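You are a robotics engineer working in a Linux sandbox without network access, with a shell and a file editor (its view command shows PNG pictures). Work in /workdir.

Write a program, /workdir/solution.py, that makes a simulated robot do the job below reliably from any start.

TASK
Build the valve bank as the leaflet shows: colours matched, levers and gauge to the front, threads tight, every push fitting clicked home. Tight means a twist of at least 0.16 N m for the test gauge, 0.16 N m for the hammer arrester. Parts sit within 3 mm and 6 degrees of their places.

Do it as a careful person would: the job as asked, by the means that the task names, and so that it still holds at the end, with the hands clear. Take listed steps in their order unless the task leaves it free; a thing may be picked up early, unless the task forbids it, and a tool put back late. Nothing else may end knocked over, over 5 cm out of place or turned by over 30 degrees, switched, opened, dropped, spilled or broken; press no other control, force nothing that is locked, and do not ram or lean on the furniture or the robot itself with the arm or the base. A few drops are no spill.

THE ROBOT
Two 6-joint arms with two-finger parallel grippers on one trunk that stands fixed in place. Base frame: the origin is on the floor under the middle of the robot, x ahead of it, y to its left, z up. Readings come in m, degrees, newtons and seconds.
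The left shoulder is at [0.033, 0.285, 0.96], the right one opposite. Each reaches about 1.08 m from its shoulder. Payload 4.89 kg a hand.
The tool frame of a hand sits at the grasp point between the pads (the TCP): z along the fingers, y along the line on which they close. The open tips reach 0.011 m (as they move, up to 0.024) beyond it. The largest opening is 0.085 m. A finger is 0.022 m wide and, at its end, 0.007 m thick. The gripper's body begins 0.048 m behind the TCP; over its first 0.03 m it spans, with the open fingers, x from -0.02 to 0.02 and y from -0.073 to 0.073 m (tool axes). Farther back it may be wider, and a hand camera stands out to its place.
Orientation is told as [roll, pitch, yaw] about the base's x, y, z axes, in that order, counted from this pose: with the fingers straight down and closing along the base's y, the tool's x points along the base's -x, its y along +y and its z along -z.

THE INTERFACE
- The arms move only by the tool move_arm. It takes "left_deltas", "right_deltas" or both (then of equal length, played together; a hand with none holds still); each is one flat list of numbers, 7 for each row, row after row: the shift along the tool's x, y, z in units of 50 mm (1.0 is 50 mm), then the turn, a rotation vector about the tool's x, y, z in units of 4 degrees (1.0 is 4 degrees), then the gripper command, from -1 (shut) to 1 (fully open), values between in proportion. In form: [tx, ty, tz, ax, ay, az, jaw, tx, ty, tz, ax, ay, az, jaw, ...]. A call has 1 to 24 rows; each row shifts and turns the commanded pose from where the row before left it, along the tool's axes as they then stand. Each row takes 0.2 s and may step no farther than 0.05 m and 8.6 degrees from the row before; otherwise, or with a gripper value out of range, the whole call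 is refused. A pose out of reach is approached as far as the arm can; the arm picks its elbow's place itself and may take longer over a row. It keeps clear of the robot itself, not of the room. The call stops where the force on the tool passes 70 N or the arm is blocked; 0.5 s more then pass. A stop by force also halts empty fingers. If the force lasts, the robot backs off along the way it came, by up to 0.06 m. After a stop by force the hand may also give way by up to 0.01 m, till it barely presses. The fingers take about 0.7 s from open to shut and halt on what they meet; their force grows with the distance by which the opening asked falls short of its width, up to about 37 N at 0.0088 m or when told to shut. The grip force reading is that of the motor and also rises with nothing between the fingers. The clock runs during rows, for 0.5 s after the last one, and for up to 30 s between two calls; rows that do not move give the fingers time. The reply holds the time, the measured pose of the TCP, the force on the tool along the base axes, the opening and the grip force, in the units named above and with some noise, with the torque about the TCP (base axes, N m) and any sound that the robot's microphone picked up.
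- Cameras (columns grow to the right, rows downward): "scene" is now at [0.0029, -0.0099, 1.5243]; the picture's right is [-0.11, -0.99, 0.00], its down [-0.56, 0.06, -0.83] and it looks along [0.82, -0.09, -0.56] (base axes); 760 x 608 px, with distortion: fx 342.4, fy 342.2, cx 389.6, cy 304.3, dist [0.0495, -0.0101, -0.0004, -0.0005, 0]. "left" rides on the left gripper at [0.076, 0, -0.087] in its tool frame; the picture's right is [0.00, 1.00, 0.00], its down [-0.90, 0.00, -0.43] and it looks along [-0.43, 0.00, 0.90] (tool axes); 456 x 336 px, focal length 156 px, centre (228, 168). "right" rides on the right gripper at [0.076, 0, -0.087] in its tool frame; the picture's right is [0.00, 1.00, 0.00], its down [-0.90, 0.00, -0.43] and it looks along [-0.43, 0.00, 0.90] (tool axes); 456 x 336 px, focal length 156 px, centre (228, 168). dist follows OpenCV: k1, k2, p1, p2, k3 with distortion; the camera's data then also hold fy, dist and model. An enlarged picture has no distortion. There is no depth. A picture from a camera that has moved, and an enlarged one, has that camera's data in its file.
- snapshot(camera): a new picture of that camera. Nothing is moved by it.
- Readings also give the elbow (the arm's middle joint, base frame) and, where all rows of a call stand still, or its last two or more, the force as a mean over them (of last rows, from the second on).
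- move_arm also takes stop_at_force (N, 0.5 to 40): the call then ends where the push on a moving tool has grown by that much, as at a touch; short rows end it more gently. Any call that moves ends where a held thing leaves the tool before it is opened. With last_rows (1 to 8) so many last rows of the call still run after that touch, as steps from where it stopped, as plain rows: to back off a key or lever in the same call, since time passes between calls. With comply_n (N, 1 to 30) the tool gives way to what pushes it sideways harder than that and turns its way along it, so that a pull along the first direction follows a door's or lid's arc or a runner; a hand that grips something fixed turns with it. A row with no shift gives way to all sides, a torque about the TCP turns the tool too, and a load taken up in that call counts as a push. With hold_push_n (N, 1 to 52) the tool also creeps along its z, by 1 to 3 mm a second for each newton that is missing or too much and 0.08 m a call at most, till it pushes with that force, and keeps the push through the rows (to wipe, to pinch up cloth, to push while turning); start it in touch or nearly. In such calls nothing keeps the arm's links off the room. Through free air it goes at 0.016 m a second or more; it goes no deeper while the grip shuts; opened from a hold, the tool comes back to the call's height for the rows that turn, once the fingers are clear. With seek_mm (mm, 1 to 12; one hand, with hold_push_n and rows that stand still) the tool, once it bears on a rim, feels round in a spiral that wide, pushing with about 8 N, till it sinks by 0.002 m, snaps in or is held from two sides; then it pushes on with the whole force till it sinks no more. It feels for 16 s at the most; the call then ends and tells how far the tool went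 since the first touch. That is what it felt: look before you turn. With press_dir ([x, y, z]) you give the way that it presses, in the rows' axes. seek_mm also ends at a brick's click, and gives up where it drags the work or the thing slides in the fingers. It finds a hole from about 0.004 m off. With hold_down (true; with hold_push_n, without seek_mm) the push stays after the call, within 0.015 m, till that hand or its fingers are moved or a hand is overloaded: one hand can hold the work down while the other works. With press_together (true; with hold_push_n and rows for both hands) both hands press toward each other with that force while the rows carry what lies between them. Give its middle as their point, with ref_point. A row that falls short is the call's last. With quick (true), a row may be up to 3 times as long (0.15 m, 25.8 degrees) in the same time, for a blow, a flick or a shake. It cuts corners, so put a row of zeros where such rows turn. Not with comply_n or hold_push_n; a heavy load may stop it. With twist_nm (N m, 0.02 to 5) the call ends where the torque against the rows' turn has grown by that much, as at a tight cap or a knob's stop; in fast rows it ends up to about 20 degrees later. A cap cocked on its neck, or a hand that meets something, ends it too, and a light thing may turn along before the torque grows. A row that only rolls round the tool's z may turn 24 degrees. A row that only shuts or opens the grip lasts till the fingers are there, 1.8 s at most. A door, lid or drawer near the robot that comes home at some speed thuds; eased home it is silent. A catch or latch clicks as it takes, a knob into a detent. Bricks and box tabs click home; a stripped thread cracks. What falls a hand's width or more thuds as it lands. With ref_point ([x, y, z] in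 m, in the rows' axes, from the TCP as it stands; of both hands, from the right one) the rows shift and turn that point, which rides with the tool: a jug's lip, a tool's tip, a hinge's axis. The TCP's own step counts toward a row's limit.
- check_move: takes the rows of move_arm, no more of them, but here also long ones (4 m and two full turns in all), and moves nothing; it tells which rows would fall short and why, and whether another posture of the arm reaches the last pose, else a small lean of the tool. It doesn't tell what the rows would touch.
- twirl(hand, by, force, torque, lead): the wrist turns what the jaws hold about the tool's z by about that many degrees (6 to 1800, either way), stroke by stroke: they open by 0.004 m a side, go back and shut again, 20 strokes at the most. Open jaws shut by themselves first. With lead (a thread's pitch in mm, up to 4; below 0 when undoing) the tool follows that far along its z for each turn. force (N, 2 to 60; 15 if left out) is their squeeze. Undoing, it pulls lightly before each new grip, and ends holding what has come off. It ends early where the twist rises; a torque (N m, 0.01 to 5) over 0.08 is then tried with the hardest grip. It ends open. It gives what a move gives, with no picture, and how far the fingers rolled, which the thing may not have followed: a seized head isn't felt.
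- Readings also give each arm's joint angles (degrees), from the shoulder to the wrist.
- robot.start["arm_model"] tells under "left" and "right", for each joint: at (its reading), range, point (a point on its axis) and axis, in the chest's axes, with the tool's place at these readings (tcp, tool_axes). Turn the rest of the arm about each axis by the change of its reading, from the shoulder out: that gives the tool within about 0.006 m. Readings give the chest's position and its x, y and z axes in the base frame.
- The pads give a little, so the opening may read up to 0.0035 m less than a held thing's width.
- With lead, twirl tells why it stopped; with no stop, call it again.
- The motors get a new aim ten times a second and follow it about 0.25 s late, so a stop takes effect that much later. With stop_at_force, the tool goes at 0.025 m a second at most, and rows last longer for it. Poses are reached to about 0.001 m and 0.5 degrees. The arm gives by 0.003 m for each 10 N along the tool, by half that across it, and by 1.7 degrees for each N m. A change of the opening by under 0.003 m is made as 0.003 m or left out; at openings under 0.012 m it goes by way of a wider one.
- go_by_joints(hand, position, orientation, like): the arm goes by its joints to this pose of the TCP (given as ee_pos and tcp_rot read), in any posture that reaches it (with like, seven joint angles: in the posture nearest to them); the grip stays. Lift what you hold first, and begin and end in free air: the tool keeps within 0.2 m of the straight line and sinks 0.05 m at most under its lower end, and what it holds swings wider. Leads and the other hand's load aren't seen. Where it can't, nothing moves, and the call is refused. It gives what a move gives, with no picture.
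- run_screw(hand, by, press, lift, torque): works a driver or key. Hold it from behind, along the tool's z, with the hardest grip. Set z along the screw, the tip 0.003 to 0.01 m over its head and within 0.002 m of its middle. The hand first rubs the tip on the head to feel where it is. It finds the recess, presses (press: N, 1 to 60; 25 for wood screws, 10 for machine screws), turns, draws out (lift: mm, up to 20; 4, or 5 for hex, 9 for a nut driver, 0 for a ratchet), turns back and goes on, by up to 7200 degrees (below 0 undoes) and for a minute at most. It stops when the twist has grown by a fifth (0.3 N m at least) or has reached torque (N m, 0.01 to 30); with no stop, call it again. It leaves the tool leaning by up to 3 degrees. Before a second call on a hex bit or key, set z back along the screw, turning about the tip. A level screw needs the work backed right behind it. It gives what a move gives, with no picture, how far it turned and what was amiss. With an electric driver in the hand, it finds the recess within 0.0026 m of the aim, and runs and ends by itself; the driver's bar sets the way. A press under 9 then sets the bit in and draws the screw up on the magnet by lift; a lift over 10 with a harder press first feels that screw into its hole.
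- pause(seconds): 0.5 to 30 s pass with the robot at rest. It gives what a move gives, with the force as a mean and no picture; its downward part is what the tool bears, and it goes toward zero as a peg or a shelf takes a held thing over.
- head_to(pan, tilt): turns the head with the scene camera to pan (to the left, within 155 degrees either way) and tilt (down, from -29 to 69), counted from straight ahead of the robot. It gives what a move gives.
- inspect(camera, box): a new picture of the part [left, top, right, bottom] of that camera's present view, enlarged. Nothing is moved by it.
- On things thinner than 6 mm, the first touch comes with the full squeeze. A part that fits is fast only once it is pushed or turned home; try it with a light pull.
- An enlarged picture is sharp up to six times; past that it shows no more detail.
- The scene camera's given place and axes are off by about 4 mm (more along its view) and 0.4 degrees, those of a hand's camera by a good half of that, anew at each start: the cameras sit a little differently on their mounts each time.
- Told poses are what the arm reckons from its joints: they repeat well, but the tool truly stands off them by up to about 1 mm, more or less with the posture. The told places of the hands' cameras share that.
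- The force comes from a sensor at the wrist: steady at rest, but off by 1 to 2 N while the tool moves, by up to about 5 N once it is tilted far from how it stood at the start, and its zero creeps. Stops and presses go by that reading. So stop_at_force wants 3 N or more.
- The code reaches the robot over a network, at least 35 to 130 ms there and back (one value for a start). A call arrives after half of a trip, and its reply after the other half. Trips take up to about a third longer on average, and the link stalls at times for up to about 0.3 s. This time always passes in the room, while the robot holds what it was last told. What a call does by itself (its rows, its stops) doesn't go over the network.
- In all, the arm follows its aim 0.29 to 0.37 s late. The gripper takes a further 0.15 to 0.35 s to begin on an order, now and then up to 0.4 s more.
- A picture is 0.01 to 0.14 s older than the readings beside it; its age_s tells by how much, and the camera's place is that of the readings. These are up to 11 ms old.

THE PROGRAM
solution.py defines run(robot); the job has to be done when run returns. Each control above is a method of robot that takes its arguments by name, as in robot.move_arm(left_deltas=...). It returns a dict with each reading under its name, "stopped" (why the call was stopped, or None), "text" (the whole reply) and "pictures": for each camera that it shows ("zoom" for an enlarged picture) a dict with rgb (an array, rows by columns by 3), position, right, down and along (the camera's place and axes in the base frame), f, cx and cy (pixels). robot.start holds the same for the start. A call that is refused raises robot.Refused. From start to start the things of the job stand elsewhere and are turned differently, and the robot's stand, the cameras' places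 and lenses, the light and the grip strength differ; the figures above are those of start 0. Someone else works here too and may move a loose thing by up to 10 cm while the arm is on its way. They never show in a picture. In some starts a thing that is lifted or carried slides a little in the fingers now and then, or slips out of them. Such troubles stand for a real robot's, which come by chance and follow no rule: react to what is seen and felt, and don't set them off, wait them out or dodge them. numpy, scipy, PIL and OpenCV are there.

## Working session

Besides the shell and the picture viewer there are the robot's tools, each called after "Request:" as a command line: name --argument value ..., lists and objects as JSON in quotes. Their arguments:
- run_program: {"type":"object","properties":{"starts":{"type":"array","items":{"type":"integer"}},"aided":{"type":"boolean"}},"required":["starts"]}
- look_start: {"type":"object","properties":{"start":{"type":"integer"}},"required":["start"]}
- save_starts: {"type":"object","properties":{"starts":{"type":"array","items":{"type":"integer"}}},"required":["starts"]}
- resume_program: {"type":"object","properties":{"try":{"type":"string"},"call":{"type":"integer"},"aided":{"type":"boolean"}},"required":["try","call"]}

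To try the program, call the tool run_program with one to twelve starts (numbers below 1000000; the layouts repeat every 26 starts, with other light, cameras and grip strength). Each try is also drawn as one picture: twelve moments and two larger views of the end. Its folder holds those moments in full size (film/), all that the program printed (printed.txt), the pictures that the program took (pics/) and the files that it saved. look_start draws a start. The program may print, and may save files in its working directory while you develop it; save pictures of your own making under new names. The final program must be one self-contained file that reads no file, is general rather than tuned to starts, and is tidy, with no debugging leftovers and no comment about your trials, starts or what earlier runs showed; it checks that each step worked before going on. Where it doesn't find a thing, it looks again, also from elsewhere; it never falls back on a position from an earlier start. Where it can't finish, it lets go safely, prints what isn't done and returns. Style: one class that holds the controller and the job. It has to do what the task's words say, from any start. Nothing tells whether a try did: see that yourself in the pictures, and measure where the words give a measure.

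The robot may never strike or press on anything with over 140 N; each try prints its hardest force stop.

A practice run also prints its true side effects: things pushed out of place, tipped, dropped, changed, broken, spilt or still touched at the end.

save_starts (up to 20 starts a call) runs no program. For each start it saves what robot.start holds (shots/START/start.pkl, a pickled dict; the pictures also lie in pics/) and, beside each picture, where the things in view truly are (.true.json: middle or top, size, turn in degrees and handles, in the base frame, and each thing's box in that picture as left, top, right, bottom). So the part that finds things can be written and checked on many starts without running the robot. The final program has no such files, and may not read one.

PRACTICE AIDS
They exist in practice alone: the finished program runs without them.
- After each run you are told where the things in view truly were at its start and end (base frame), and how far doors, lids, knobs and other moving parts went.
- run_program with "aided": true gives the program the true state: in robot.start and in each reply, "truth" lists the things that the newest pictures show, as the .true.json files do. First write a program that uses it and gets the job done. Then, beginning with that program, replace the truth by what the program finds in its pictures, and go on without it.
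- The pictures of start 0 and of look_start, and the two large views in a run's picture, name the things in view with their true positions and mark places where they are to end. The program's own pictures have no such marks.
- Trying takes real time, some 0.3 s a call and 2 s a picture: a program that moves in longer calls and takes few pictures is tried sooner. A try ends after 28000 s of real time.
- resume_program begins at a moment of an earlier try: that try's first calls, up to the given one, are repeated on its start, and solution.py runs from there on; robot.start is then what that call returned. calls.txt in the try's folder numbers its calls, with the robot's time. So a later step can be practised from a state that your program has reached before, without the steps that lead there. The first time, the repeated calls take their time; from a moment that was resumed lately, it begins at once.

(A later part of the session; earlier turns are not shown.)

```bash
cd /workdir/dev && cat p4_parts.py p5_find.py
```

```text
# ---------------------------------------------------------------- the things of the job
# A part's frame lies at its lower end as it is built in: z up along its axis, x to the back.

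TABLE = 0.740
COLOURS = ("red", "blue", "green", "yellow")
STUBS = dict(zip(COLOURS, (90, 30, -30, -90)))
PORTS = {"gauge": 162, "arrester": -162}


def kind_of(name):
    return name.split()[-1]


def has_front(name):
    return kind_of(name) in ("valve", "gauge")


def unspun(name, pose, reference):
    """A part's pose. A round part, whose turn about its axis can't be seen, keeps that of the reference."""
    return pose if has_front(name) else aimed(pose[:3, 3], pose[:3, 2], reference[:3, 0])


def end_for_end(body):
    return shift(z=2 * body.middle[2]) @ turn(Y, 180)


def manifold_shape():
    along = shift(z=28 * MM) @ turn(X, -90)
    solids = [block("steel", (-54.6, 34.6), (-209.8, 209.8), (0, 3.6)),
              solid("copper", -181, 181, 13.4, at=along, rims=(False, False))]
    for colour, y in STUBS.items():
        at = shift(y=y * MM)
        solids += [solid("copper", 38, 50, 10.2, at=at, rims=(False, False)), mouth(72, 5.7, at=at),
                   solid("copper", 50, 72, 7.45, at=at, rims=(False, True)),
                   block(colour, (-49.7, -28.3), (-25.7, 25.7), (3.6, 3.8), at)]
    for y in PORTS.values():
        side, at = np.sign(y), shift(y=y * MM)
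        solids += [solid("brass", 36, 58, 11.05, at=at, rims=(False, True)), mouth(58, 7.45, at=at),
                   block("black", (-19.4, 19.4), (-7.4, 7.4), (3.6, 28.8), shift(y=side * 125 * MM)),
                   solid("brass", *sorted((side * 180.8, side * 199.6)), 15.3, sides=6, at=along @ turn(Z, 30))]
    return shape(*solids)


def valve_shape(colour):
    return shape(*lathe("grey", [(0, 12.6), (16.4, 12.6), (22.2, 13.6), (34, 13.6), (39.8, 12.6), (56.2, 12.6)]),
                 mouth(56.2, 9.4), mouth(0, 9.4, False),
                 solid("grey", 12, 17.8, 6, at=shift(z=28 * MM) @ turn(Y, -90), rims=(False, False)),
                 block(colour, (-23.4, -17.8), (-4.9, 4.9), (14.9, 49.2)))


def gauge_shape():
    at = shift(z=45.5 * MM) @ turn(Y, 90)
    return shape(solid("brass", 0, 11.9, 6.05), solid("brass", 11.9, 21.8, 9.8, sides=6, at=turn(Z, 30)),
                 *lathe("black", [(-11, 23.3), (-9.6, 24.95), (9.6, 24.95), (11, 23.3)], at, 40, crease=60),
                 solid("dial", -11.1, -10.8, 22.6, sides=40, at=at, rims=(True, False)))


def arrester_shape():
    return shape(solid("brass", 0, 12.1, 6.05), solid("brass", 12.1, 21.4, 9.5, sides=12),
                 *lathe("copper", [(21.4, 7.7), (27.3, 13.35), (84.3, 13.35), (90.8, 10.8), (93.3, 3.6)]))


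MANIFOLD = manifold_shape()
RACK = shape(block("wood", (-145, 145), (-90, 90), (0, 14)),
             *(solid("wood", 14, 28, 7, at=shift(x * MM, -50 * MM), rims=(False, True)) for x in (-105, -35, 35, 105)))
HOLDER = shape(block("wood", (-30, 30), (-85, 85), (0, 12)),
               *(solid("wood", 12, 24, 12, at=shift(y=y * MM), rims=(False, True)) for y in (-45, 45)))
LEAFLET = shape(block("paper", (0, 2), (-212, 212), (0, 302), turn(Y, 30)), block("foot", (2, 190), (-212, 212), (0, 1)))
WALL = shape(block("wall", (-1000, 700), (-900, -770), (0, 900)))
BODIES = {"gauge": gauge_shape(), "arrester": arrester_shape(),
          "cover": shape(solid("black", 0, 13.6, 12.55), mouth(13.6, 9.5), mouth(0, 9.5, False)),
          "stop": shape(*lathe("white", [(0, 12.6), (22.9, 12.6), (27, 9)], crease=60), mouth(0, 8.5, False)),
          **{f"{colour} valve": valve_shape(colour) for colour in COLOURS},
          **{f"{colour} tube": shape(solid(colour, 0, 74.6, 8), mouth(74.6, 5.8), mouth(0, 5.8, False))
             for colour in COLOURS}}


def body_of(kind):
    return BODIES.get(kind) or BODIES[f"red {kind}"]


def leaflet_steps(site):
    """The steps of the job for a manifold at this pose, each a list of seats. A seat's travel is the
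    way from where its part begins to go on till it is home. All parts that are pushed on click, save the covers."""
    def seat(name, y, home, entry, joint="push"):
        return Record(name=name, body=BODIES[name], pose=site @ shift(0, y * MM, home * MM),
                      travel=(entry - home) * MM, joint=joint, clicks=joint == "push" and name != "cover",
                      state="empty", fast=False, failed_grasps=[])

    return [[seat(name, y, 47.8, 58, "screw")] for name, y in PORTS.items()] + [
        [seat(f"{colour} valve", y, 54, 72) for colour, y in STUBS.items()],
        [seat(f"{colour} tube", y, 92, 110) for colour, y in STUBS.items()],
        [seat("cover", y, 110, 166.6) for y in STUBS.values()],
        [seat("stop", y, 149.5, 166.6) for y in STUBS.values()]]


# ---------------------------------------------------------------- finding things by their paint

ANY = (-999, 999)
PAINTS = {  # brightness, saturation and hue against the table's grey, and what the paint counts for
    "red": (ANY, (0.55, 9), (-25, 20), 3), "blue": (ANY, (0.2, 9), (195, 255), 3),
    "green": (ANY, (0.3, 9), (62, 140), 3), "yellow": (ANY, (0.85, 9), (43, 62), 3),
    "copper": (ANY, (0.35, 1.1), (15, 34), 1), "brass": (ANY, (0.62, 1.35), (34, 53), 3),
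    "wood": (ANY, (0.25, 0.68), (30, 47), 1), "black": ((-9, -0.2), (-9, 0.22), ANY, 1),
    "white": ((0.08, 9), (-9, 0.2), ANY, 1), "dial": ((0.08, 9), (-9, 0.22), ANY, 1.5),
    "table": ((-0.15, 0.12), (-9, 0.15), ANY, 0), "grey": ((-0.6, 9), (-9, 0.27), ANY, 0.7)}


def paint_map(view, paint):
    """For each pixel how well it suits a paint, from -1 to 1."""
    if not view.paints:
        tone = view.tone - view.camera.grey
        reddish, yellowish = tone @ np.float32([1, -0.5, -0.5]), tone @ np.float32([0, 0.866, -0.866])
        view.colour = tone.max(2), np.hypot(reddish, yellowish), (np.degrees(np.arctan2(yellowish, reddish)) + 60) % 360 - 60
    if paint not in view.paints:
        fits = [np.minimum(value - low, high - value) / soft
                for value, (low, high), soft in zip(view.colour, PAINTS[paint], (0.3, 0.1, 3))]
        view.paints[paint] = np.clip(np.min(fits, axis=0), -0.7, 1) * (view.blind == 0)
    return view.paints[paint]


def globe(count):
    """Directions spread evenly over the sphere."""
    z = 1 - (2 * np.arange(count) + 1) / count
    turns = np.arange(count) * np.pi * (3 - np.sqrt(5))
    return np.column_stack([np.sqrt(1 - z * z) * np.cos(turns), np.sqrt(1 - z * z) * np.sin(turns), z])


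VIEWPOINTS = globe(160)


def skin_of(body):
    """Spots on a shape's surface with their paints, and how much each counts as seen from each viewpoint."""
    if hasattr(body, "skin"):
        return body.skin
    chance, spots = np.random.default_rng(0), []
    for s in (s for s in body.solids if s.paint in PAINTS):
        n = len(s.corners) // 2
        low, high, flanks = s.corners[:n], s.corners[n:], s.normals[:n]
        low_next, high_next = np.roll(low, -1, 0), np.roll(high, -1, 0)
        faces = np.concatenate([np.stack(np.broadcast_arrays(*corners), 1) for corners in (
            (low, low_next, high), (low_next, high_next, high),
            (low, low_next, low.mean(0)), (high, high_next, high.mean(0)))])
        areas = np.linalg.norm(np.cross(faces[:, 1] - faces[:, 0], faces[:, 2] - faces[:, 0]), axis=1) / 2
        count = int(areas.sum() * PAINTS[s.paint][3] / (np.linalg.norm(body.half) / 9) ** 2) + 12
        face = np.searchsorted(np.cumsum(areas), (np.arange(count) + 0.5) / count * areas.sum())
        normals = np.vstack([flanks, flanks, np.repeat(s.normals[n:], n, 0)])[face]
        points = (chance.dirichlet((1, 1, 1), count)[..., None] * faces[face]).sum(1)
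        spots += [(p, normal, areas.sum() * PAINTS[s.paint][3] / count, s.paint) for p, normal in zip(points, normals)]
    points, normals, worth, paints = map(np.array, zip(*spots))
    counts = np.array([np.maximum(normals @ way, 0) * worth * ~hides(body, points + normals * 0.1 * MM, way)
                       for way in VIEWPOINTS])
    used = counts.any(0)
    paints, layer = np.unique(paints[used], return_inverse=True)
    body.skin = Record(points=points[used], paints=paints, layer=layer, counts=counts[:, used] / counts.sum(1).mean())
    return body.skin


def unexplained(view, paints, known):
    """The maps of some paints. Bare ground speaks against a paint; another thing, which may hide it, hardly does."""
    taken, boards = np.zeros_like(view.blind), np.zeros_like(view.blind)
    for thing in known:
        for s in thing.body.solids:
            if s.paint != "steel":
                shade(boards if s.paint == "wood" else taken, view, [s], thing.pose)
    bare = np.where(boards, paint_map(view, "wood"), paint_map(view, "table")) > 0
    maps = np.array([paint_map(view, paint) for paint in paints], np.float32)
    maps = np.where(bare, np.minimum(maps, 0), np.maximum(maps, -0.25))
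    maps[:, taken > 0] = -0.05
    maps[:, [0, -1]] = maps[:, :, [0, -1]] = 0
    return maps


def paint_scores(body, poses, views, maps, worth=1):
    """How well the views' colours suit a shape in each of many poses."""
    skin, scores = skin_of(body), 0
    for view, layers in zip(views, maps):
        local = inverse(eye_of(view)) @ poses
        ways = -np.einsum("nij,ni->nj", local[:, :3, :3], local[:, :3, 3]) - body.middle
        points = (local[:, :3, :3] @ skin.points.T + local[:, :3, 3:]).astype(np.float32)
        scale = view.f / np.maximum(points[:, 2], 0.01)
        u, v = (np.clip(points[:, i] * scale + view.centre[i] + 0.5, 0, view.size[i] - 1).astype(int) for i in (0, 1))
        scores = scores + (layers[skin.layer, v, u] * worth * skin.counts[(ways @ VIEWPOINTS.T).argmax(1)]).sum(1)
    return scores / len(views)


def resting_poses(name):
    """The ways in which a thing can rest on level ground, the usual one first, each with its headings."""
    kind, round_about = kind_of(name), range(0, 360, 15)
    upright, upside_down = np.eye(4), turn(Y, 180)
    if kind == "manifold":
        return [(upright, range(-32, 33, 4))]
    if kind == "valve":
        return [(pose, round_about) for pose in (upright, upside_down, *(turn(Y, 90) @ turn(Z, r) for r in (111, -111)))]
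    if kind == "gauge":
        return [(turn(Y, tilt) @ turn(Z, roll), round_about) for tilt, roll in ((90, 180), (90, 0), (66, 90), (66, -90), (0, 0))]
    standing, lying = [(upright, [0])] + [(upside_down, [0])] * (kind == "stop"), [(turn(Y, 90), round_about)]
    return lying + standing if kind == "arrester" else standing + lying


def ground(points, known):
    """The height of what lies under some points: the table, or a board or plate on it."""
    heights = np.full(len(points), TABLE)
    for thing in known:
        board = thing.body.solids[0]
        if board.paint in ("wood", "steel"):
            low, high = board.corners.min(0), board.corners.max(0)
            local = carry(inverse(thing.pose), points)[:, :2]
            heights[((local > low[:2]) & (local < high[:2])).all(1)] = TABLE + high[2]
    return heights


def grounded(body, poses, known, leeway):
    """Poses shifted up or down to rest on the ground, or to within a leeway of that."""
    lowest = (poses[:, 2, :3] @ body.corners.T).min(1) + poses[:, 2, 3]
    under = ground(poses[:, :3, :3] @ body.middle + poses[:, :3, 3], known)
    poses[:, 2, 3] += np.clip(lowest, np.maximum(under - leeway, TABLE), under + leeway) - lowest
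    return poses


def unsunk(thing, known):
    """A thing's pose, raised out of the table or board that it seems to reach into a little."""
    points = carry(thing.pose, thing.body.beads)
    under = np.min([ground(points + 4 * MM * heading(a), known) for a in range(0, 360, 90)], axis=0)
    return shift(z=np.clip((under - points[:, 2]).max(), 0, 8 * MM)) @ thing.pose


def level_mask(view, corners):
    """The pixels that show a convex patch of the table."""
    mask = np.zeros_like(view.blind)
    shade(mask, view, [Record(corners=corners)], np.eye(4), 0)
    return mask


def paint_patches(name, body, view, layers, allowed):
    """The pixels at the largest patches of each paint of a thing, each with the middle of that paint on the thing."""
    skin = skin_of(body)
    scale = view.f / np.linalg.norm(on_level(view, view.size / 2, TABLE) - eye_of(view)[:3, 3])
    for i, paint in enumerate(skin.paints):
        if paint == "grey":
            layer = np.minimum(layers[i], paint_map(view, "white"))
        elif name == "manifold" and paint not in COLOURS:
            continue
        else:
            layer = layers[i]
        points = skin.points[skin.layer == i]
        blur = 0.4 * np.linalg.norm(points.std(0)) * scale
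        shrink = max(1, int(blur / 3))
        patch = cv2.resize(np.maximum(layer, 0) ** 2 * allowed, None, fx=1 / shrink, fy=1 / shrink, interpolation=cv2.INTER_AREA)
        patch = cv2.GaussianBlur(patch, (0, 0), blur / shrink) - 0.7 * cv2.GaussianBlur(patch, (0, 0), 3 * blur / shrink)
        for _ in range(4):
            _, strength, _, peak = cv2.minMaxLoc(patch)
            if strength < 0.015:
                break
            cv2.circle(patch, peak, int(3 * blur / shrink), 0, -1)
            yield (np.array(peak) + 0.5) * shrink, points.mean(0)


def laid_at(body, rest, headings, pixel, mark, view, known):
    """Resting poses, one for each heading, that put a mark on the shape at a pixel."""
    mark = carry(rest, mark)
    lift = mark[2] - carry(rest, body.corners)[:, 2].min()
    spot = on_level(view, pixel, ground(on_level(view, pixel, [TABLE + 0.01 + lift]), known)[0] + lift)
    return grounded(body, np.array([frame(spot) @ turn(Z, h) @ frame(-mark) @ rest for h in headings]), known, 0)


def improved(body, poses, rate, known, free):
    """Random search round each pose for a better paint score; free poses may tilt and leave the ground."""
    chance, tries = np.random.default_rng(0), 40
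    spread = np.array([7 * MM, 7 * MM, 5 * MM * free, 0.22 * free, 0.22 * free, 0.2]) * min(1, 0.05 / body.half.max()) ** np.repeat([-0.5, 0.7], 3)
    for share in (1, 1, 0.8, 0.6, 0.5, 0.4, 0.3, 0.2, 0.15):
        steps = chance.normal(size=(len(poses), tries, 6)) * spread * share
        steps[:, 0] = 0
        steps, trials = steps.reshape(-1, 6), np.repeat(poses, tries, 0)
        middles = trials[:, :3, :3] @ body.middle + trials[:, :3, 3]
        trials[:, :3, :3] = Rotation.from_rotvec(steps[:, 3:]).as_matrix() @ trials[:, :3, :3]
        trials[:, :3, 3] = middles + steps[:, :3] - trials[:, :3, :3] @ body.middle
        scores = rate(grounded(body, trials, known, 0.02 * free)).reshape(-1, tries)
        poses = trials[np.arange(len(poses)) * tries + scores.argmax(1)]
    return poses[np.argsort(-scores.max(1))]


def alike(body, first, second, within=4 * MM):
    """Whether two poses put a shape's paints in about the same places."""
    skin = skin_of(body)
    marks = [skin.points[skin.layer == i].mean(0) for i in range(len(skin.paints))] + [body.half * Z * 2, np.zeros(3)]
    return np.linalg.norm(carry(first, marks) - carry(second, marks), axis=1).max() < within


def likeliest_turns(body, pose, rate):
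    """A part as it is and end for end, each at the turn about its axis that has the best paint score."""
    turns = np.array([turn(Z, degrees) for degrees in range(0, 360, 4)])
    return [(start @ turns)[rate(start @ turns).argmax()] for start in (pose, pose @ end_for_end(body))]


def refit(name, pose, views, play, blockers=()):
    """Fit a part that is about where it is thought to be, though its front may face another way."""
    body, reaches = BODIES[name], (2, 1.3, 1, 0.8, 0.7)
    if not has_front(name):
        return fit(body, pose, views, play, reaches, blockers)
    maps = [unexplained(view, skin_of(body).paints, []) for view in views]
    rate = functools.partial(paint_scores, body, views=views, maps=maps)
    fits = [fit(body, start, views, play, reaches, blockers) for start in [pose] + likeliest_turns(body, pose, rate)]
    merits = [confirmed + 0.5 * rate(fitted[None])[0] for fitted, confirmed in fits]
    return fits[np.argmax(np.add(merits, (0.03, 0, -0.06)))]


def seated_pose(seat, views, blockers):
    """How the part on a seat truly sits, be it proud or leaning, or None if the views don't show it there."""
    play, pivot = [1, 1, 2, 2, 2, 8], carry(seat.pose, (2 * seat.body.middle[2] - 0.07) * Z)
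    guesses = [shift(z=rise) @ seat.pose for rise in np.arange(0, min(seat.travel, 0.02), 2.5 * MM)]
    guesses += [moved(seat.pose, [0, 0, 0, *np.radians(lean) * heading(way)], pivot) for lean in (2.5, 5) for way in range(0, 360, 45)]
    fits = [fit(seat.body, guess, views, play, blockers=blockers) for guess in guesses]
    best = np.argmax([confirmed + 0.03 * (i == 0) for i, (_, confirmed) in enumerate(fits)])
    pose, confirmed = refit(seat.name, fits[best][0], views, play, blockers)
    return unspun(seat.name, pose, seat.pose) if confirmed > 0.3 else None


def search(name, body, views, known, area, hints=()):
    """The pose of a thing over a patch of the table that the views bear out best, with a measure of trust."""
    skin = skin_of(body)
    maps = [unexplained(view, skin.paints, known) for view in views]
    rate = functools.partial(paint_scores, body, views=views, maps=maps)
    patches = list(paint_patches(name, body, views[-1], maps[-1], level_mask(views[-1], area)))
    free, candidates = len(views) > 1, list(hints)
    for rest, headings in resting_poses(name) if patches else ():
        guesses = [laid_at(body, rest, headings, *patch, views[-1], known) for patch in patches]
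        guesses = np.vstack([poses[np.argsort(-rate(poses))[:3]] for poses in guesses])
        poses = improved(body, guesses[np.argsort(-rate(guesses))[:6]], rate, known, free)
        candidates += [pose for i, pose in enumerate(poses) if not any(alike(body, pose, p) for p in poses[:i])][:4]
    usual = resting_poses(name)[0][0][2, :3]
    border = cv2.convexHull(np.float32(area[:, :2]))

    def judged(pose, reaches=(3, 2, 1.3, 0.8)):
        near = [t for t in known if gap(t.body, t.pose, body, pose, 0.08) < 0.08]
        play = [5, 5, 5, 10, 10, 10] if free else [5, 5, 0.1, 0.1, 0.1, 8]
        pose, confirmed = fit(body, pose, views, play, reaches, near)
        overlap = -min([gap(t.body, t.pose, body, pose, 0) for t in near if t.name not in ("rack", "holder")], default=0)
        trust = confirmed + 0.5 * min(rate(pose[None])[0], 1) - 60 * max(0, overlap - 2 * MM)
        if angle(pose[2, :3], usual) < 25:
            trust *= 1.04 if free else 1.2
        if kind_of(name) == "valve":
            trust -= np.clip(0.4 - 5 * rate(pose[None], worth=skin.paints[skin.layer] != "grey")[0], 0, 0.5)
        if cv2.pointPolygonTest(border, tuple(carry(pose, body.middle)[:2]), True) < -0.012:
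            trust = 0
        return Record(name=name, body=body, pose=pose, trust=trust, confirmed=confirmed)

    results = [judged(pose) for pose in candidates] + [judged(pose, (9, 7, 5, 3, 2, 1.3, 0.8)) for pose in candidates]
    best = max(results, key=lambda result: result.trust, default=None)
    if best and name in BODIES:
        others = [best.pose, *likeliest_turns(body, best.pose, rate)]
        best = max([best] + [judged(pose) for pose in others], key=lambda result: result.trust)
    return best


def find_parts(names, views, known, area, hints=(), least=0.5):
    """Parts over a patch of the table, the surest first, so that each bit of a view speaks for one part only."""
    names, found, best = list(names), [], {}
    while names:
        for name in sorted(set(names) - set(best)):
            best[name] = search(name, BODIES[name], views, known + found, area, [t.pose for t in hints if t.name == name])
        part = max(filter(None, best.values()), key=lambda t: t.trust, default=None)
        if part is None or part.trust < least:
            break
        part.pose = unsunk(part, known)
        found.append(part)
        names.remove(part.name)
        best = {name: t for name, t in best.items()
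                if name != part.name and not (t and np.linalg.norm(middle_of(t) - middle_of(part)) < 0.1)}
    return found


def find_fixture(name, body, view, known, area):
    """A board as the rectangle that covers most wood, or the leaflet as the long bright edge at its foot."""
    cell, reach = 2 * MM, np.array([350, 260])
    allowed = level_mask(view, area)
    if name == "leaflet":
        worth, height, size = np.clip((view.tone - view.camera.grey).min(2), 0, 0.6), TABLE, (212, 5)
    else:
        worth = np.float32(unexplained(view, ["wood"], known)[0] > 0)
        height, size = TABLE + body.solids[0].middle[2], (body.half[1::-1] * 2 / cell).astype(int)
    corners = np.float32([[0, 0], [1, 0], [0, 1], [1, 1]] * reach * 2)
    most, pose = 0, None
    for yaw in range(-50, 51, 2):
        def spots(cells):
            return carry(shift(*area.mean(0)[:2], height) @ turn(Z, yaw), (cells - reach) @ [Y, X] * cell)
        warp = cv2.getPerspectiveTransform(np.float32(project(view, spots(corners))), corners)
        level, within = (cv2.warpPerspective(m, warp, tuple(2 * reach)) for m in (worth, allowed))
        score = cv2.blur(level, tuple(size))
        if name == "leaflet":
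            score = np.roll(score, -3, 0) - np.roll(score, 3, 0)
        _, strength, _, peak = cv2.minMaxLoc(score * within)
        if strength > most:
            most, pose = strength, shift(*spots(np.array(peak))[:2], TABLE) @ turn(Z, yaw)
    if most < 0.2:
        return None
    fits = [fit(body, shift(x * MM, y * MM) @ pose, [view], [6, 6, 0.1, 0.1, 0.1, 2], (5, 4, 3, 2, 1.5))
            for x, y in itertools.product((-5, 0, 5), repeat=2)]
    pose, confirmed = max(fits, key=lambda f: f[1])
    return Record(name=name, body=body, pose=pose, trust=most, confirmed=confirmed)
```

```bash
cd /workdir/dev && cat p1_geom.py p3_see.py
```

```text
import functools
import heapq
import itertools
from collections import Counter
from types import SimpleNamespace as Record

import cv2
import numpy as np
from scipy.spatial.transform import Rotation

MM = 0.001
X, Y, Z = np.eye(3)


# ---------------------------------------------------------------- frames

def unit(v):
    v = np.asarray(v, float)
    return v / np.maximum(np.linalg.norm(v, axis=-1, keepdims=True), 1e-12)


def dot(a, b):
    return (a * b).sum(-1)


def frame(origin=(0, 0, 0), axes=np.eye(3)):
    """A 4 x 4 pose from its origin and the matrix of its axes."""
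    pose = np.eye(4)
    pose[:3, :3], pose[:3, 3] = axes, origin
    return pose


def shift(x=0.0, y=0.0, z=0.0):
    return frame((x, y, z))


def turn(axis, degrees):
    return frame(axes=Rotation.from_rotvec(unit(axis) * np.radians(degrees)).as_matrix())


def nudge(step):
    """The pose of a shift (m) and a rotation vector (radians)."""
    return frame(step[:3], cv2.Rodrigues(np.array(step[3:6], float))[0])


def inverse(pose):
    return frame(-pose[:3, :3].T @ pose[:3, 3], pose[:3, :3].T)


def carry(pose, points):
    return np.asarray(points, float) @ pose[:3, :3].T + pose[:3, 3]


def aimed(origin, z, x):
    """The pose whose z axis is given and whose x axis is as near as can be to x."""
    z = unit(z)
    y = unit(np.cross(z, x))
    return frame(origin, np.column_stack([np.cross(y, z), y, z]))


def heading(degrees):
    return np.array([np.cos(np.radians(degrees)), np.sin(np.radians(degrees)), 0.0])


def angle(a, b):
    return np.degrees(np.arccos(np.clip(unit(a) @ unit(b), -1, 1)))


def rotation_between(a, b):
    """Rotation vector, in a's axes and in degrees, that turns pose a to pose b."""
    return Rotation.from_matrix(a[:3, :3].T @ b[:3, :3]).as_rotvec(degrees=True)


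def blend(a, b, share):
    """The pose that lies a share of the way from pose a to pose b."""
    spin = np.radians(rotation_between(a, b)) * share
    return frame(a[:3, 3] * (1 - share) + b[:3, 3] * share, a[:3, :3]) @ nudge([0, 0, 0, *spin])


def differ(a, b, distance, degrees):
    """Whether two poses are farther apart than a distance or an angle."""
    return np.linalg.norm(a[:3, 3] - b[:3, 3]) > distance or np.linalg.norm(rotation_between(a, b)) > degrees


# ---------------------------------------------------------------- shapes made of convex solids

def solid(paint, z0, z1, r0, r1=None, sides=24, at=np.eye(4), rims=(True, True), stretch=(1, 1)):
    """A prism or frustum about z, given in mm, with its face planes and its edges."""
    turns = (np.arange(sides) + 0.5) * 2 * np.pi / sides
    ring = np.column_stack([np.cos(turns) * stretch[0], np.sin(turns) * stretch[1]])
    low = carry(at, np.column_stack([ring * r0, np.full(sides, z0)]) * MM)
    high = carry(at, np.column_stack([ring * (r0 if r1 is None else r1), np.full(sides, z1)]) * MM)
    low_next, high_next = np.roll(low, -1, 0), np.roll(high, -1, 0)
    flanks = unit(np.cross(low_next - low, high - low))
    up = np.tile(at[:3, 2], (sides, 1))
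    normals = np.vstack([flanks, -up[:1], up[:1]])
    corners = np.vstack([low, high])
    return Record(paint=paint, corners=corners, normals=normals, middle=corners.mean(0),
                  radius=np.linalg.norm(corners - corners.mean(0), axis=1).max(),
                  offsets=(normals * np.vstack([low, low[:1], high[:1]])).sum(1),
                  a=np.vstack([low, low, high]), b=np.vstack([high, low_next, high_next]),
                  face1=np.vstack([flanks] * 3), face2=np.vstack([np.roll(flanks, 1, 0), -up, up]),
                  sharp=np.repeat([sides <= 6, *rims], sides),
                  usable=np.repeat([True, *rims], sides))


def block(paint, xs, ys, zs, at=np.eye(4)):
    half = (xs[1] - xs[0]) / 2, (ys[1] - ys[0]) / 2
    return solid(paint, *zs, np.sqrt(2), sides=4, stretch=half,
                 at=at @ shift(np.mean(xs) * MM, np.mean(ys) * MM))


def lathe(paint, profile, at=np.eye(4), sides=24, crease=30):
    """The solids of a turned part whose profile is a list of (height, radius).
    Where the profile bends by less than crease, a rim shows only against the background."""
    pieces = list(zip(profile, profile[1:]))
    bends = np.abs(np.diff([90] + [np.degrees(np.arctan2(r1 - r0, z1 - z0)) for (z0, r0), (z1, r1) in pieces] + [-90]))
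    solids = [solid(paint, z0, z1, r0, r1, sides, at, rims=(i == 0, True)) for i, ((z0, r0), (z1, r1)) in enumerate(pieces)]
    for lower, upper in zip(solids, solids[1:]):
        lower.face2[-sides:] = upper.normals[:sides]
    for i, piece in enumerate(solids):
        piece.sharp[sides:] = np.repeat(bends[i:i + 2] > crease, sides)
    return solids


def mouth(z, radius, up=True, at=np.eye(4)):
    """The opening of a bore, as a thin disc on an end face."""
    z0, z1 = (z - 0.1, z + 0.02) if up else (z - 0.02, z + 0.1)
    return solid("bore", z0, z1, radius, at=at, rims=(not up, up))


def shape(*solids):
    merged = {key: np.concatenate([getattr(s, key) for s in solids])
              for key in ("corners", "a", "b", "face1", "face2", "sharp", "usable")}
    lengths = np.linalg.norm(merged["b"] - merged["a"], axis=1)
    beads = [np.linspace(a, b, 2 + int(n / (7 * MM))) for a, b, n in zip(merged["a"], merged["b"], lengths)]
    beads = np.vstack(beads + [s.middle for s in solids])
    beads = beads[np.unique(np.round(beads / (3 * MM)), axis=0, return_index=True)[1]]
    low, high = merged["corners"].min(0), merged["corners"].max(0)
    return Record(solids=solids, beads=beads, middle=(low + high) / 2, half=(high - low) / 2, **merged,
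                  normals=np.vstack([s.normals for s in solids]), offsets=np.concatenate([s.offsets for s in solids]),
                  first_planes=np.cumsum([0] + [len(s.offsets) for s in solids[:-1]]))


def placed(name, body, pose):
    return Record(name=name, body=body, pose=pose)


def middle_of(thing):
    return carry(thing.pose, thing.body.middle)


def hides(body, points, eye):
    """Which points a shape hides from an eye, all in the shape's frame."""
    hidden = np.zeros(len(points), bool)
    ways = unit(eye - points)
    for s in body.solids:
        near = np.flatnonzero(np.linalg.norm(np.cross(ways, s.middle - eye), axis=1) < s.radius)
        if len(near):
            room = s.offsets - 0.15 * MM - points[near] @ s.normals.T
            rate = (eye - points[near]) @ s.normals.T
            cut = room / np.where(np.abs(rate) < 1e-12, 1e-12, rate)
            hidden[near] |= np.where(rate < 0, cut, 0).max(1) < np.where(rate >= 0, cut, 1).min(1)
    return hidden


def outline(body, eye, spacing):
    """Points on the edges that show from an eye, and the edge of each."""
    front1 = (body.face1 * (eye - body.a)).sum(1) > 0
    front2 = (body.face2 * (eye - body.a)).sum(1) > 0
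    edges = np.flatnonzero(body.usable & ((front1 != front2) | (body.sharp & front1)))
    counts = np.maximum(1, np.round(np.linalg.norm(body.b - body.a, axis=1)[edges] / spacing)).astype(int)
    edge = np.repeat(edges, counts)
    along = (np.arange(len(edge)) - np.repeat(np.cumsum(counts) - counts, counts) + 0.5) / np.repeat(counts, counts)
    points = body.a[edge] + (body.b - body.a)[edge] * along[:, None]
    seen = ~hides(body, points, eye)
    return points[seen], edge[seen]


def clearance(body, points):
    """For each point its distance from the shape (a lower bound; negative inside)."""
    planes = np.maximum.reduceat(points @ body.normals.T - body.offsets, body.first_planes, axis=1).min(1)
    return np.maximum(planes, (np.abs(points - body.middle) - body.half).max(1))


def gap(first, first_pose, second, second_pose, enough=0.03):
    """About how far two placed shapes are apart, up to a distance that is enough."""
    least = enough
    relative = inverse(first_pose) @ second_pose
    apart = np.abs(carry(relative, second.middle) - first.middle) - first.half - np.abs(relative[:3, :3]) @ second.half
    if apart.max() > enough:
        return enough
    for body, points in ((first, carry(relative, second.beads)), (second, carry(inverse(relative), first.beads))):
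        points = points[(np.abs(points - body.middle) < body.half + least).all(1)]
        if len(points):
            least = min(least, clearance(body, points).min())
    return least


# ---------------------------------------------------------------- pictures and edges

def joined(pictures):
    """One picture out of enlargements that were taken from the same place."""
    f = pictures[0]["f"]
    scales = [f / p["f"] for p in pictures]
    corners = np.array([[-p["cx"] * s, -p["cy"] * s] for p, s in zip(pictures, scales)])
    low = corners.min(0)
    size = (corners.max(0) - low + pictures[0]["rgb"].shape[1::-1]).astype(int)
    rgb = np.full((size[1], size[0], 3), np.median(pictures[0]["rgb"], axis=(0, 1)), np.uint8)
    for p, s, corner in zip(pictures, scales, corners):
        warp = np.column_stack([s * np.eye(2), corner - low + (s - 1) / 2])
        cv2.warpAffine(p["rgb"], warp, tuple(size), rgb, cv2.INTER_LINEAR, cv2.BORDER_TRANSPARENT)
    return {**pictures[0], "rgb": rgb, "cx": -low[0], "cy": -low[1]}


def told_pose(picture):
    axes = Rotation.from_matrix(np.column_stack([picture[key] for key in ("right", "down", "along")]))
    return frame(picture["position"], axes.as_matrix())


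def make_view(picture, camera):
    """A picture made ready for measuring. The camera holds its mount's correction and the table's grey."""
    tone = np.log(cv2.GaussianBlur(picture["rgb"].astype(np.float32), (0, 0), 0.8) + 10)
    if camera.grey is None:
        camera.grey = np.median(tone, axis=(0, 1))
    return Record(camera=camera, told=told_pose(picture), f=picture["f"], tone=tone,
                  centre=np.array([picture["cx"], picture["cy"]]) - 0.5, size=np.array(tone.shape[1::-1]),
                  blind=np.zeros(tone.shape[:2], np.uint8), paints={})


def eye_of(view):
    return view.told @ view.camera.mount


def project(view, points):
    local = carry(inverse(eye_of(view)), points)
    return view.centre + view.f * local[..., :2] / np.maximum(local[..., 2:], 0.01)


def tones_at(view, points):
    """The tones of a view at those of some points that it shows."""
    spots = project(view, points).round().astype(int)
    u, v = spots[((spots >= 0) & (spots < view.size)).all(1)].T
    return view.tone[v, u][view.blind[v, u] == 0]


def on_level(view, pixel, height):
    """Where the ray through a pixel meets a level plane."""
    eye = eye_of(view)
    ray = eye[:3, :3] @ [*((pixel - view.centre) / view.f), 1]
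    return eye[:3, 3] + ray * (np.asarray(height)[..., None] - eye[2, 3]) / min(ray[2], -0.05)


def shade(mask, view, solids, pose, margin=1):
    """Fill in a mask where placed solids show."""
    eye = eye_of(view)
    for s in solids:
        corners = carry(pose, s.corners)
        corners = corners[(corners - eye[:3, 3]) @ eye[:3, 2] > 0.02]
        if len(corners) > 2:
            hull = cv2.convexHull(np.clip(project(view, corners), -8000, 8000).round().astype(np.int32))
            cv2.fillConvexPoly(mask, hull, 1)
            cv2.polylines(mask, [hull], True, 1, 2 * margin + 1)


def nearest_edges(view, spots, normals, reach):
    """For each spot the offset (pixels) along its normal to the likeliest edge, and that edge's contrast."""
    steps = np.arange(-np.ceil(reach) - 1, np.ceil(reach) + 1.01, 0.5)
    profile = 0
    for aside in (-1.5, 0, 1.5):
        grid = (spots + aside * normals[:, ::-1] * [-1, 1])[:, None] + steps[:, None] * normals[:, None]
        profile = profile + cv2.remap(view.tone, grid.astype(np.float32), None, cv2.INTER_LINEAR,
                                      borderMode=cv2.BORDER_REPLICATE) / 3
    profile = np.exp(profile / 2)
    change = 2 * (profile[:, 2:] - profile[:, :-2]) / np.exp(view.camera.grey / 2)
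    light = change.mean(2, keepdims=True)
    contrast = np.sqrt(light[..., 0] ** 2 + 2 * ((change - light) ** 2).sum(2))
    before, here, after = contrast[:, :-2], contrast[:, 1:-1], contrast[:, 2:]
    peaks, steps = np.where((here >= after) & (here > before), here, 0), steps[2:-2]
    best = np.arange(len(spots)), (np.sqrt(peaks) * np.exp(-(steps / reach) ** 2)).argmax(1)
    bend = np.minimum(before - 2 * here + after, -1e-9)[best]
    return steps[best[1]] + np.clip(0.25 * (before - after)[best] / bend, -0.5, 0.5), peaks[best]


def edge_terms(body, pose, view, reach, blockers=()):
    """How a placed shape's outline misses the edges of a view, looking as far as reach (m) from it."""
    eye = eye_of(view)
    spacing = max(1.5 * MM, body.half.max() / 50)
    points, edge = outline(body, carry(inverse(pose), eye[:3, 3]), spacing)
    points, tangents = carry(pose, points), unit(body.b - body.a)[edge] @ pose[:3, :3].T
    depth, spots = (points - eye[:3, 3]) @ eye[:3, 2], project(view, points)
    seen = (depth > 0.03) & ((spots > 3) & (spots < view.size - 4)).all(1)
    seen[seen] = view.blind[tuple(spots[seen, ::-1].round().astype(int).T)] == 0
    for thing in blockers:
        inward = inverse(thing.pose)
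        seen[seen] = ~hides(thing.body, carry(inward, points[seen]), carry(inward, eye[:3, 3]))
    if seen.sum() < 8:
        return None
    points, tangents, depth, spots = points[seen], tangents[seen], depth[seen], spots[seen]
    along = project(view, points + tangents * 1e-4) - spots
    normals = unit(along[:, ::-1] * [-1, 1])
    scale = view.f / depth
    pixels = max(1.6, reach * np.median(scale))
    miss, contrast = nearest_edges(view, spots, normals, pixels)
    length = np.minimum(np.linalg.norm(along, axis=1) / 1e-4 / scale, 1)
    slope = np.column_stack([normals, -((spots - view.centre) / view.f * normals).sum(1)]) * scale[:, None]
    support = np.clip((contrast - 0.012) / 0.04, 0, 1) * np.maximum(0, 1 - (miss / pixels) ** 2) ** 2
    return Record(points=points, slope=slope @ eye[:3, :3].T, miss=miss, support=support, length=length,
                  weight=support * length / 3, share=seen.mean())


def moved(pose, step, pivot):
    return frame(pivot) @ nudge(step) @ frame(-pivot) @ pose


def fit(body, pose, views, play, reaches=(3, 2, 1.3, 0.8, 0.6), blockers=()):
    """Move a shape till its outline lies on the views' edges. Play is how far it may be expected to move:
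    mm along and degrees about the base's axes. Gives the pose and the share of the outline that is confirmed."""
    stiffness = 1 / np.square(np.multiply(play, [MM] * 3 + [np.radians(1)] * 3))
    total, confirmed = np.zeros(6), 0.0
    for reach in reaches:
        pivot = carry(pose, body.middle)
        terms = [t for t in (edge_terms(body, pose, v, reach * MM, blockers) for v in views) if t]
        if not terms:
            return pose, 0.0
        rows = np.vstack([np.hstack([t.slope, np.cross(t.points - pivot, t.slope)]) for t in terms])
        weight, miss, length = (np.concatenate([getattr(t, k) for t in terms]) for k in ("weight", "miss", "length"))
        step = np.linalg.solve(rows.T * weight @ rows + np.diag(stiffness), rows.T @ (weight * miss) - stiffness * total)
        pose, total, confirmed = moved(pose, step, pivot), total + step, 3 * weight.sum() / length.sum()
    return pose, confirmed


def register(view, things, blockers):
    """Shift a view's camera till the outlines of some things lie on its edges. Gives that shift as a pose."""
    total = np.zeros(3)
    for reach in (2.5, 1.6, 1, 0.7, 0.6):
        terms = [edge_terms(t.body, t.pose, view, reach * MM, [b for b in things + blockers if b is not t]) for t in things]
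        normal = np.eye(3) / MM ** 2 + sum(t.slope.T * t.weight @ t.slope for t in terms if t)
        step = np.linalg.solve(normal, -total / MM ** 2 - sum(t.slope.T @ (t.weight * t.miss) for t in terms if t))
        view.told, total = frame(step) @ view.told, total + step
    return frame(total)


def calibrate(body, pose, views, reaches=(7, 5, 4, 3, 2, 1.5, 1, 0.8, 0.8)):
    """Fit a shape that stands on the table together with the mounts of the cameras that see it."""
    cameras = list({id(v.camera): v.camera for v in views}.values())
    plays = [[50, 50, 0.01, 0.002, 0.002, 5]] + [c.play for c in cameras]
    stiffness = 1 / np.square(np.multiply(plays, [MM] * 3 + [np.radians(1)] * 3)).ravel()
    for reach in reaches:
        total = np.concatenate([np.zeros(6)] + [[*c.mount[:3, 3], *np.radians(rotation_between(np.eye(4), c.mount))]
                                                for c in cameras])
        normal, pull, confirmed = np.diag(stiffness), -stiffness * total, []
        for view in views:
            t, eye = edge_terms(body, pose, view, reach * MM), eye_of(view)
            if t:
                rows, first = np.zeros((len(t.miss), len(total))), 6 + 6 * [c is view.camera for c in cameras].index(True)
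                rows[:, :6] = np.hstack([t.slope, np.cross(t.points - pose[:3, 3], t.slope)])
                rows[:, first:first + 6] = -np.hstack([t.slope @ eye[:3, :3],
                                                       np.cross(t.points - eye[:3, 3], t.slope) @ eye[:3, :3]])
                normal, pull = normal + rows.T * t.weight @ rows, pull + rows.T @ (t.weight * t.miss)
                confirmed.append(t.support.mean())
        steps = np.linalg.solve(normal, pull).reshape(-1, 6)
        pose = moved(pose, steps[0], pose[:3, 3])
        for camera, step in zip(cameras, steps[1:]):
            camera.mount = camera.mount @ nudge(step)
    return pose, confirmed
```

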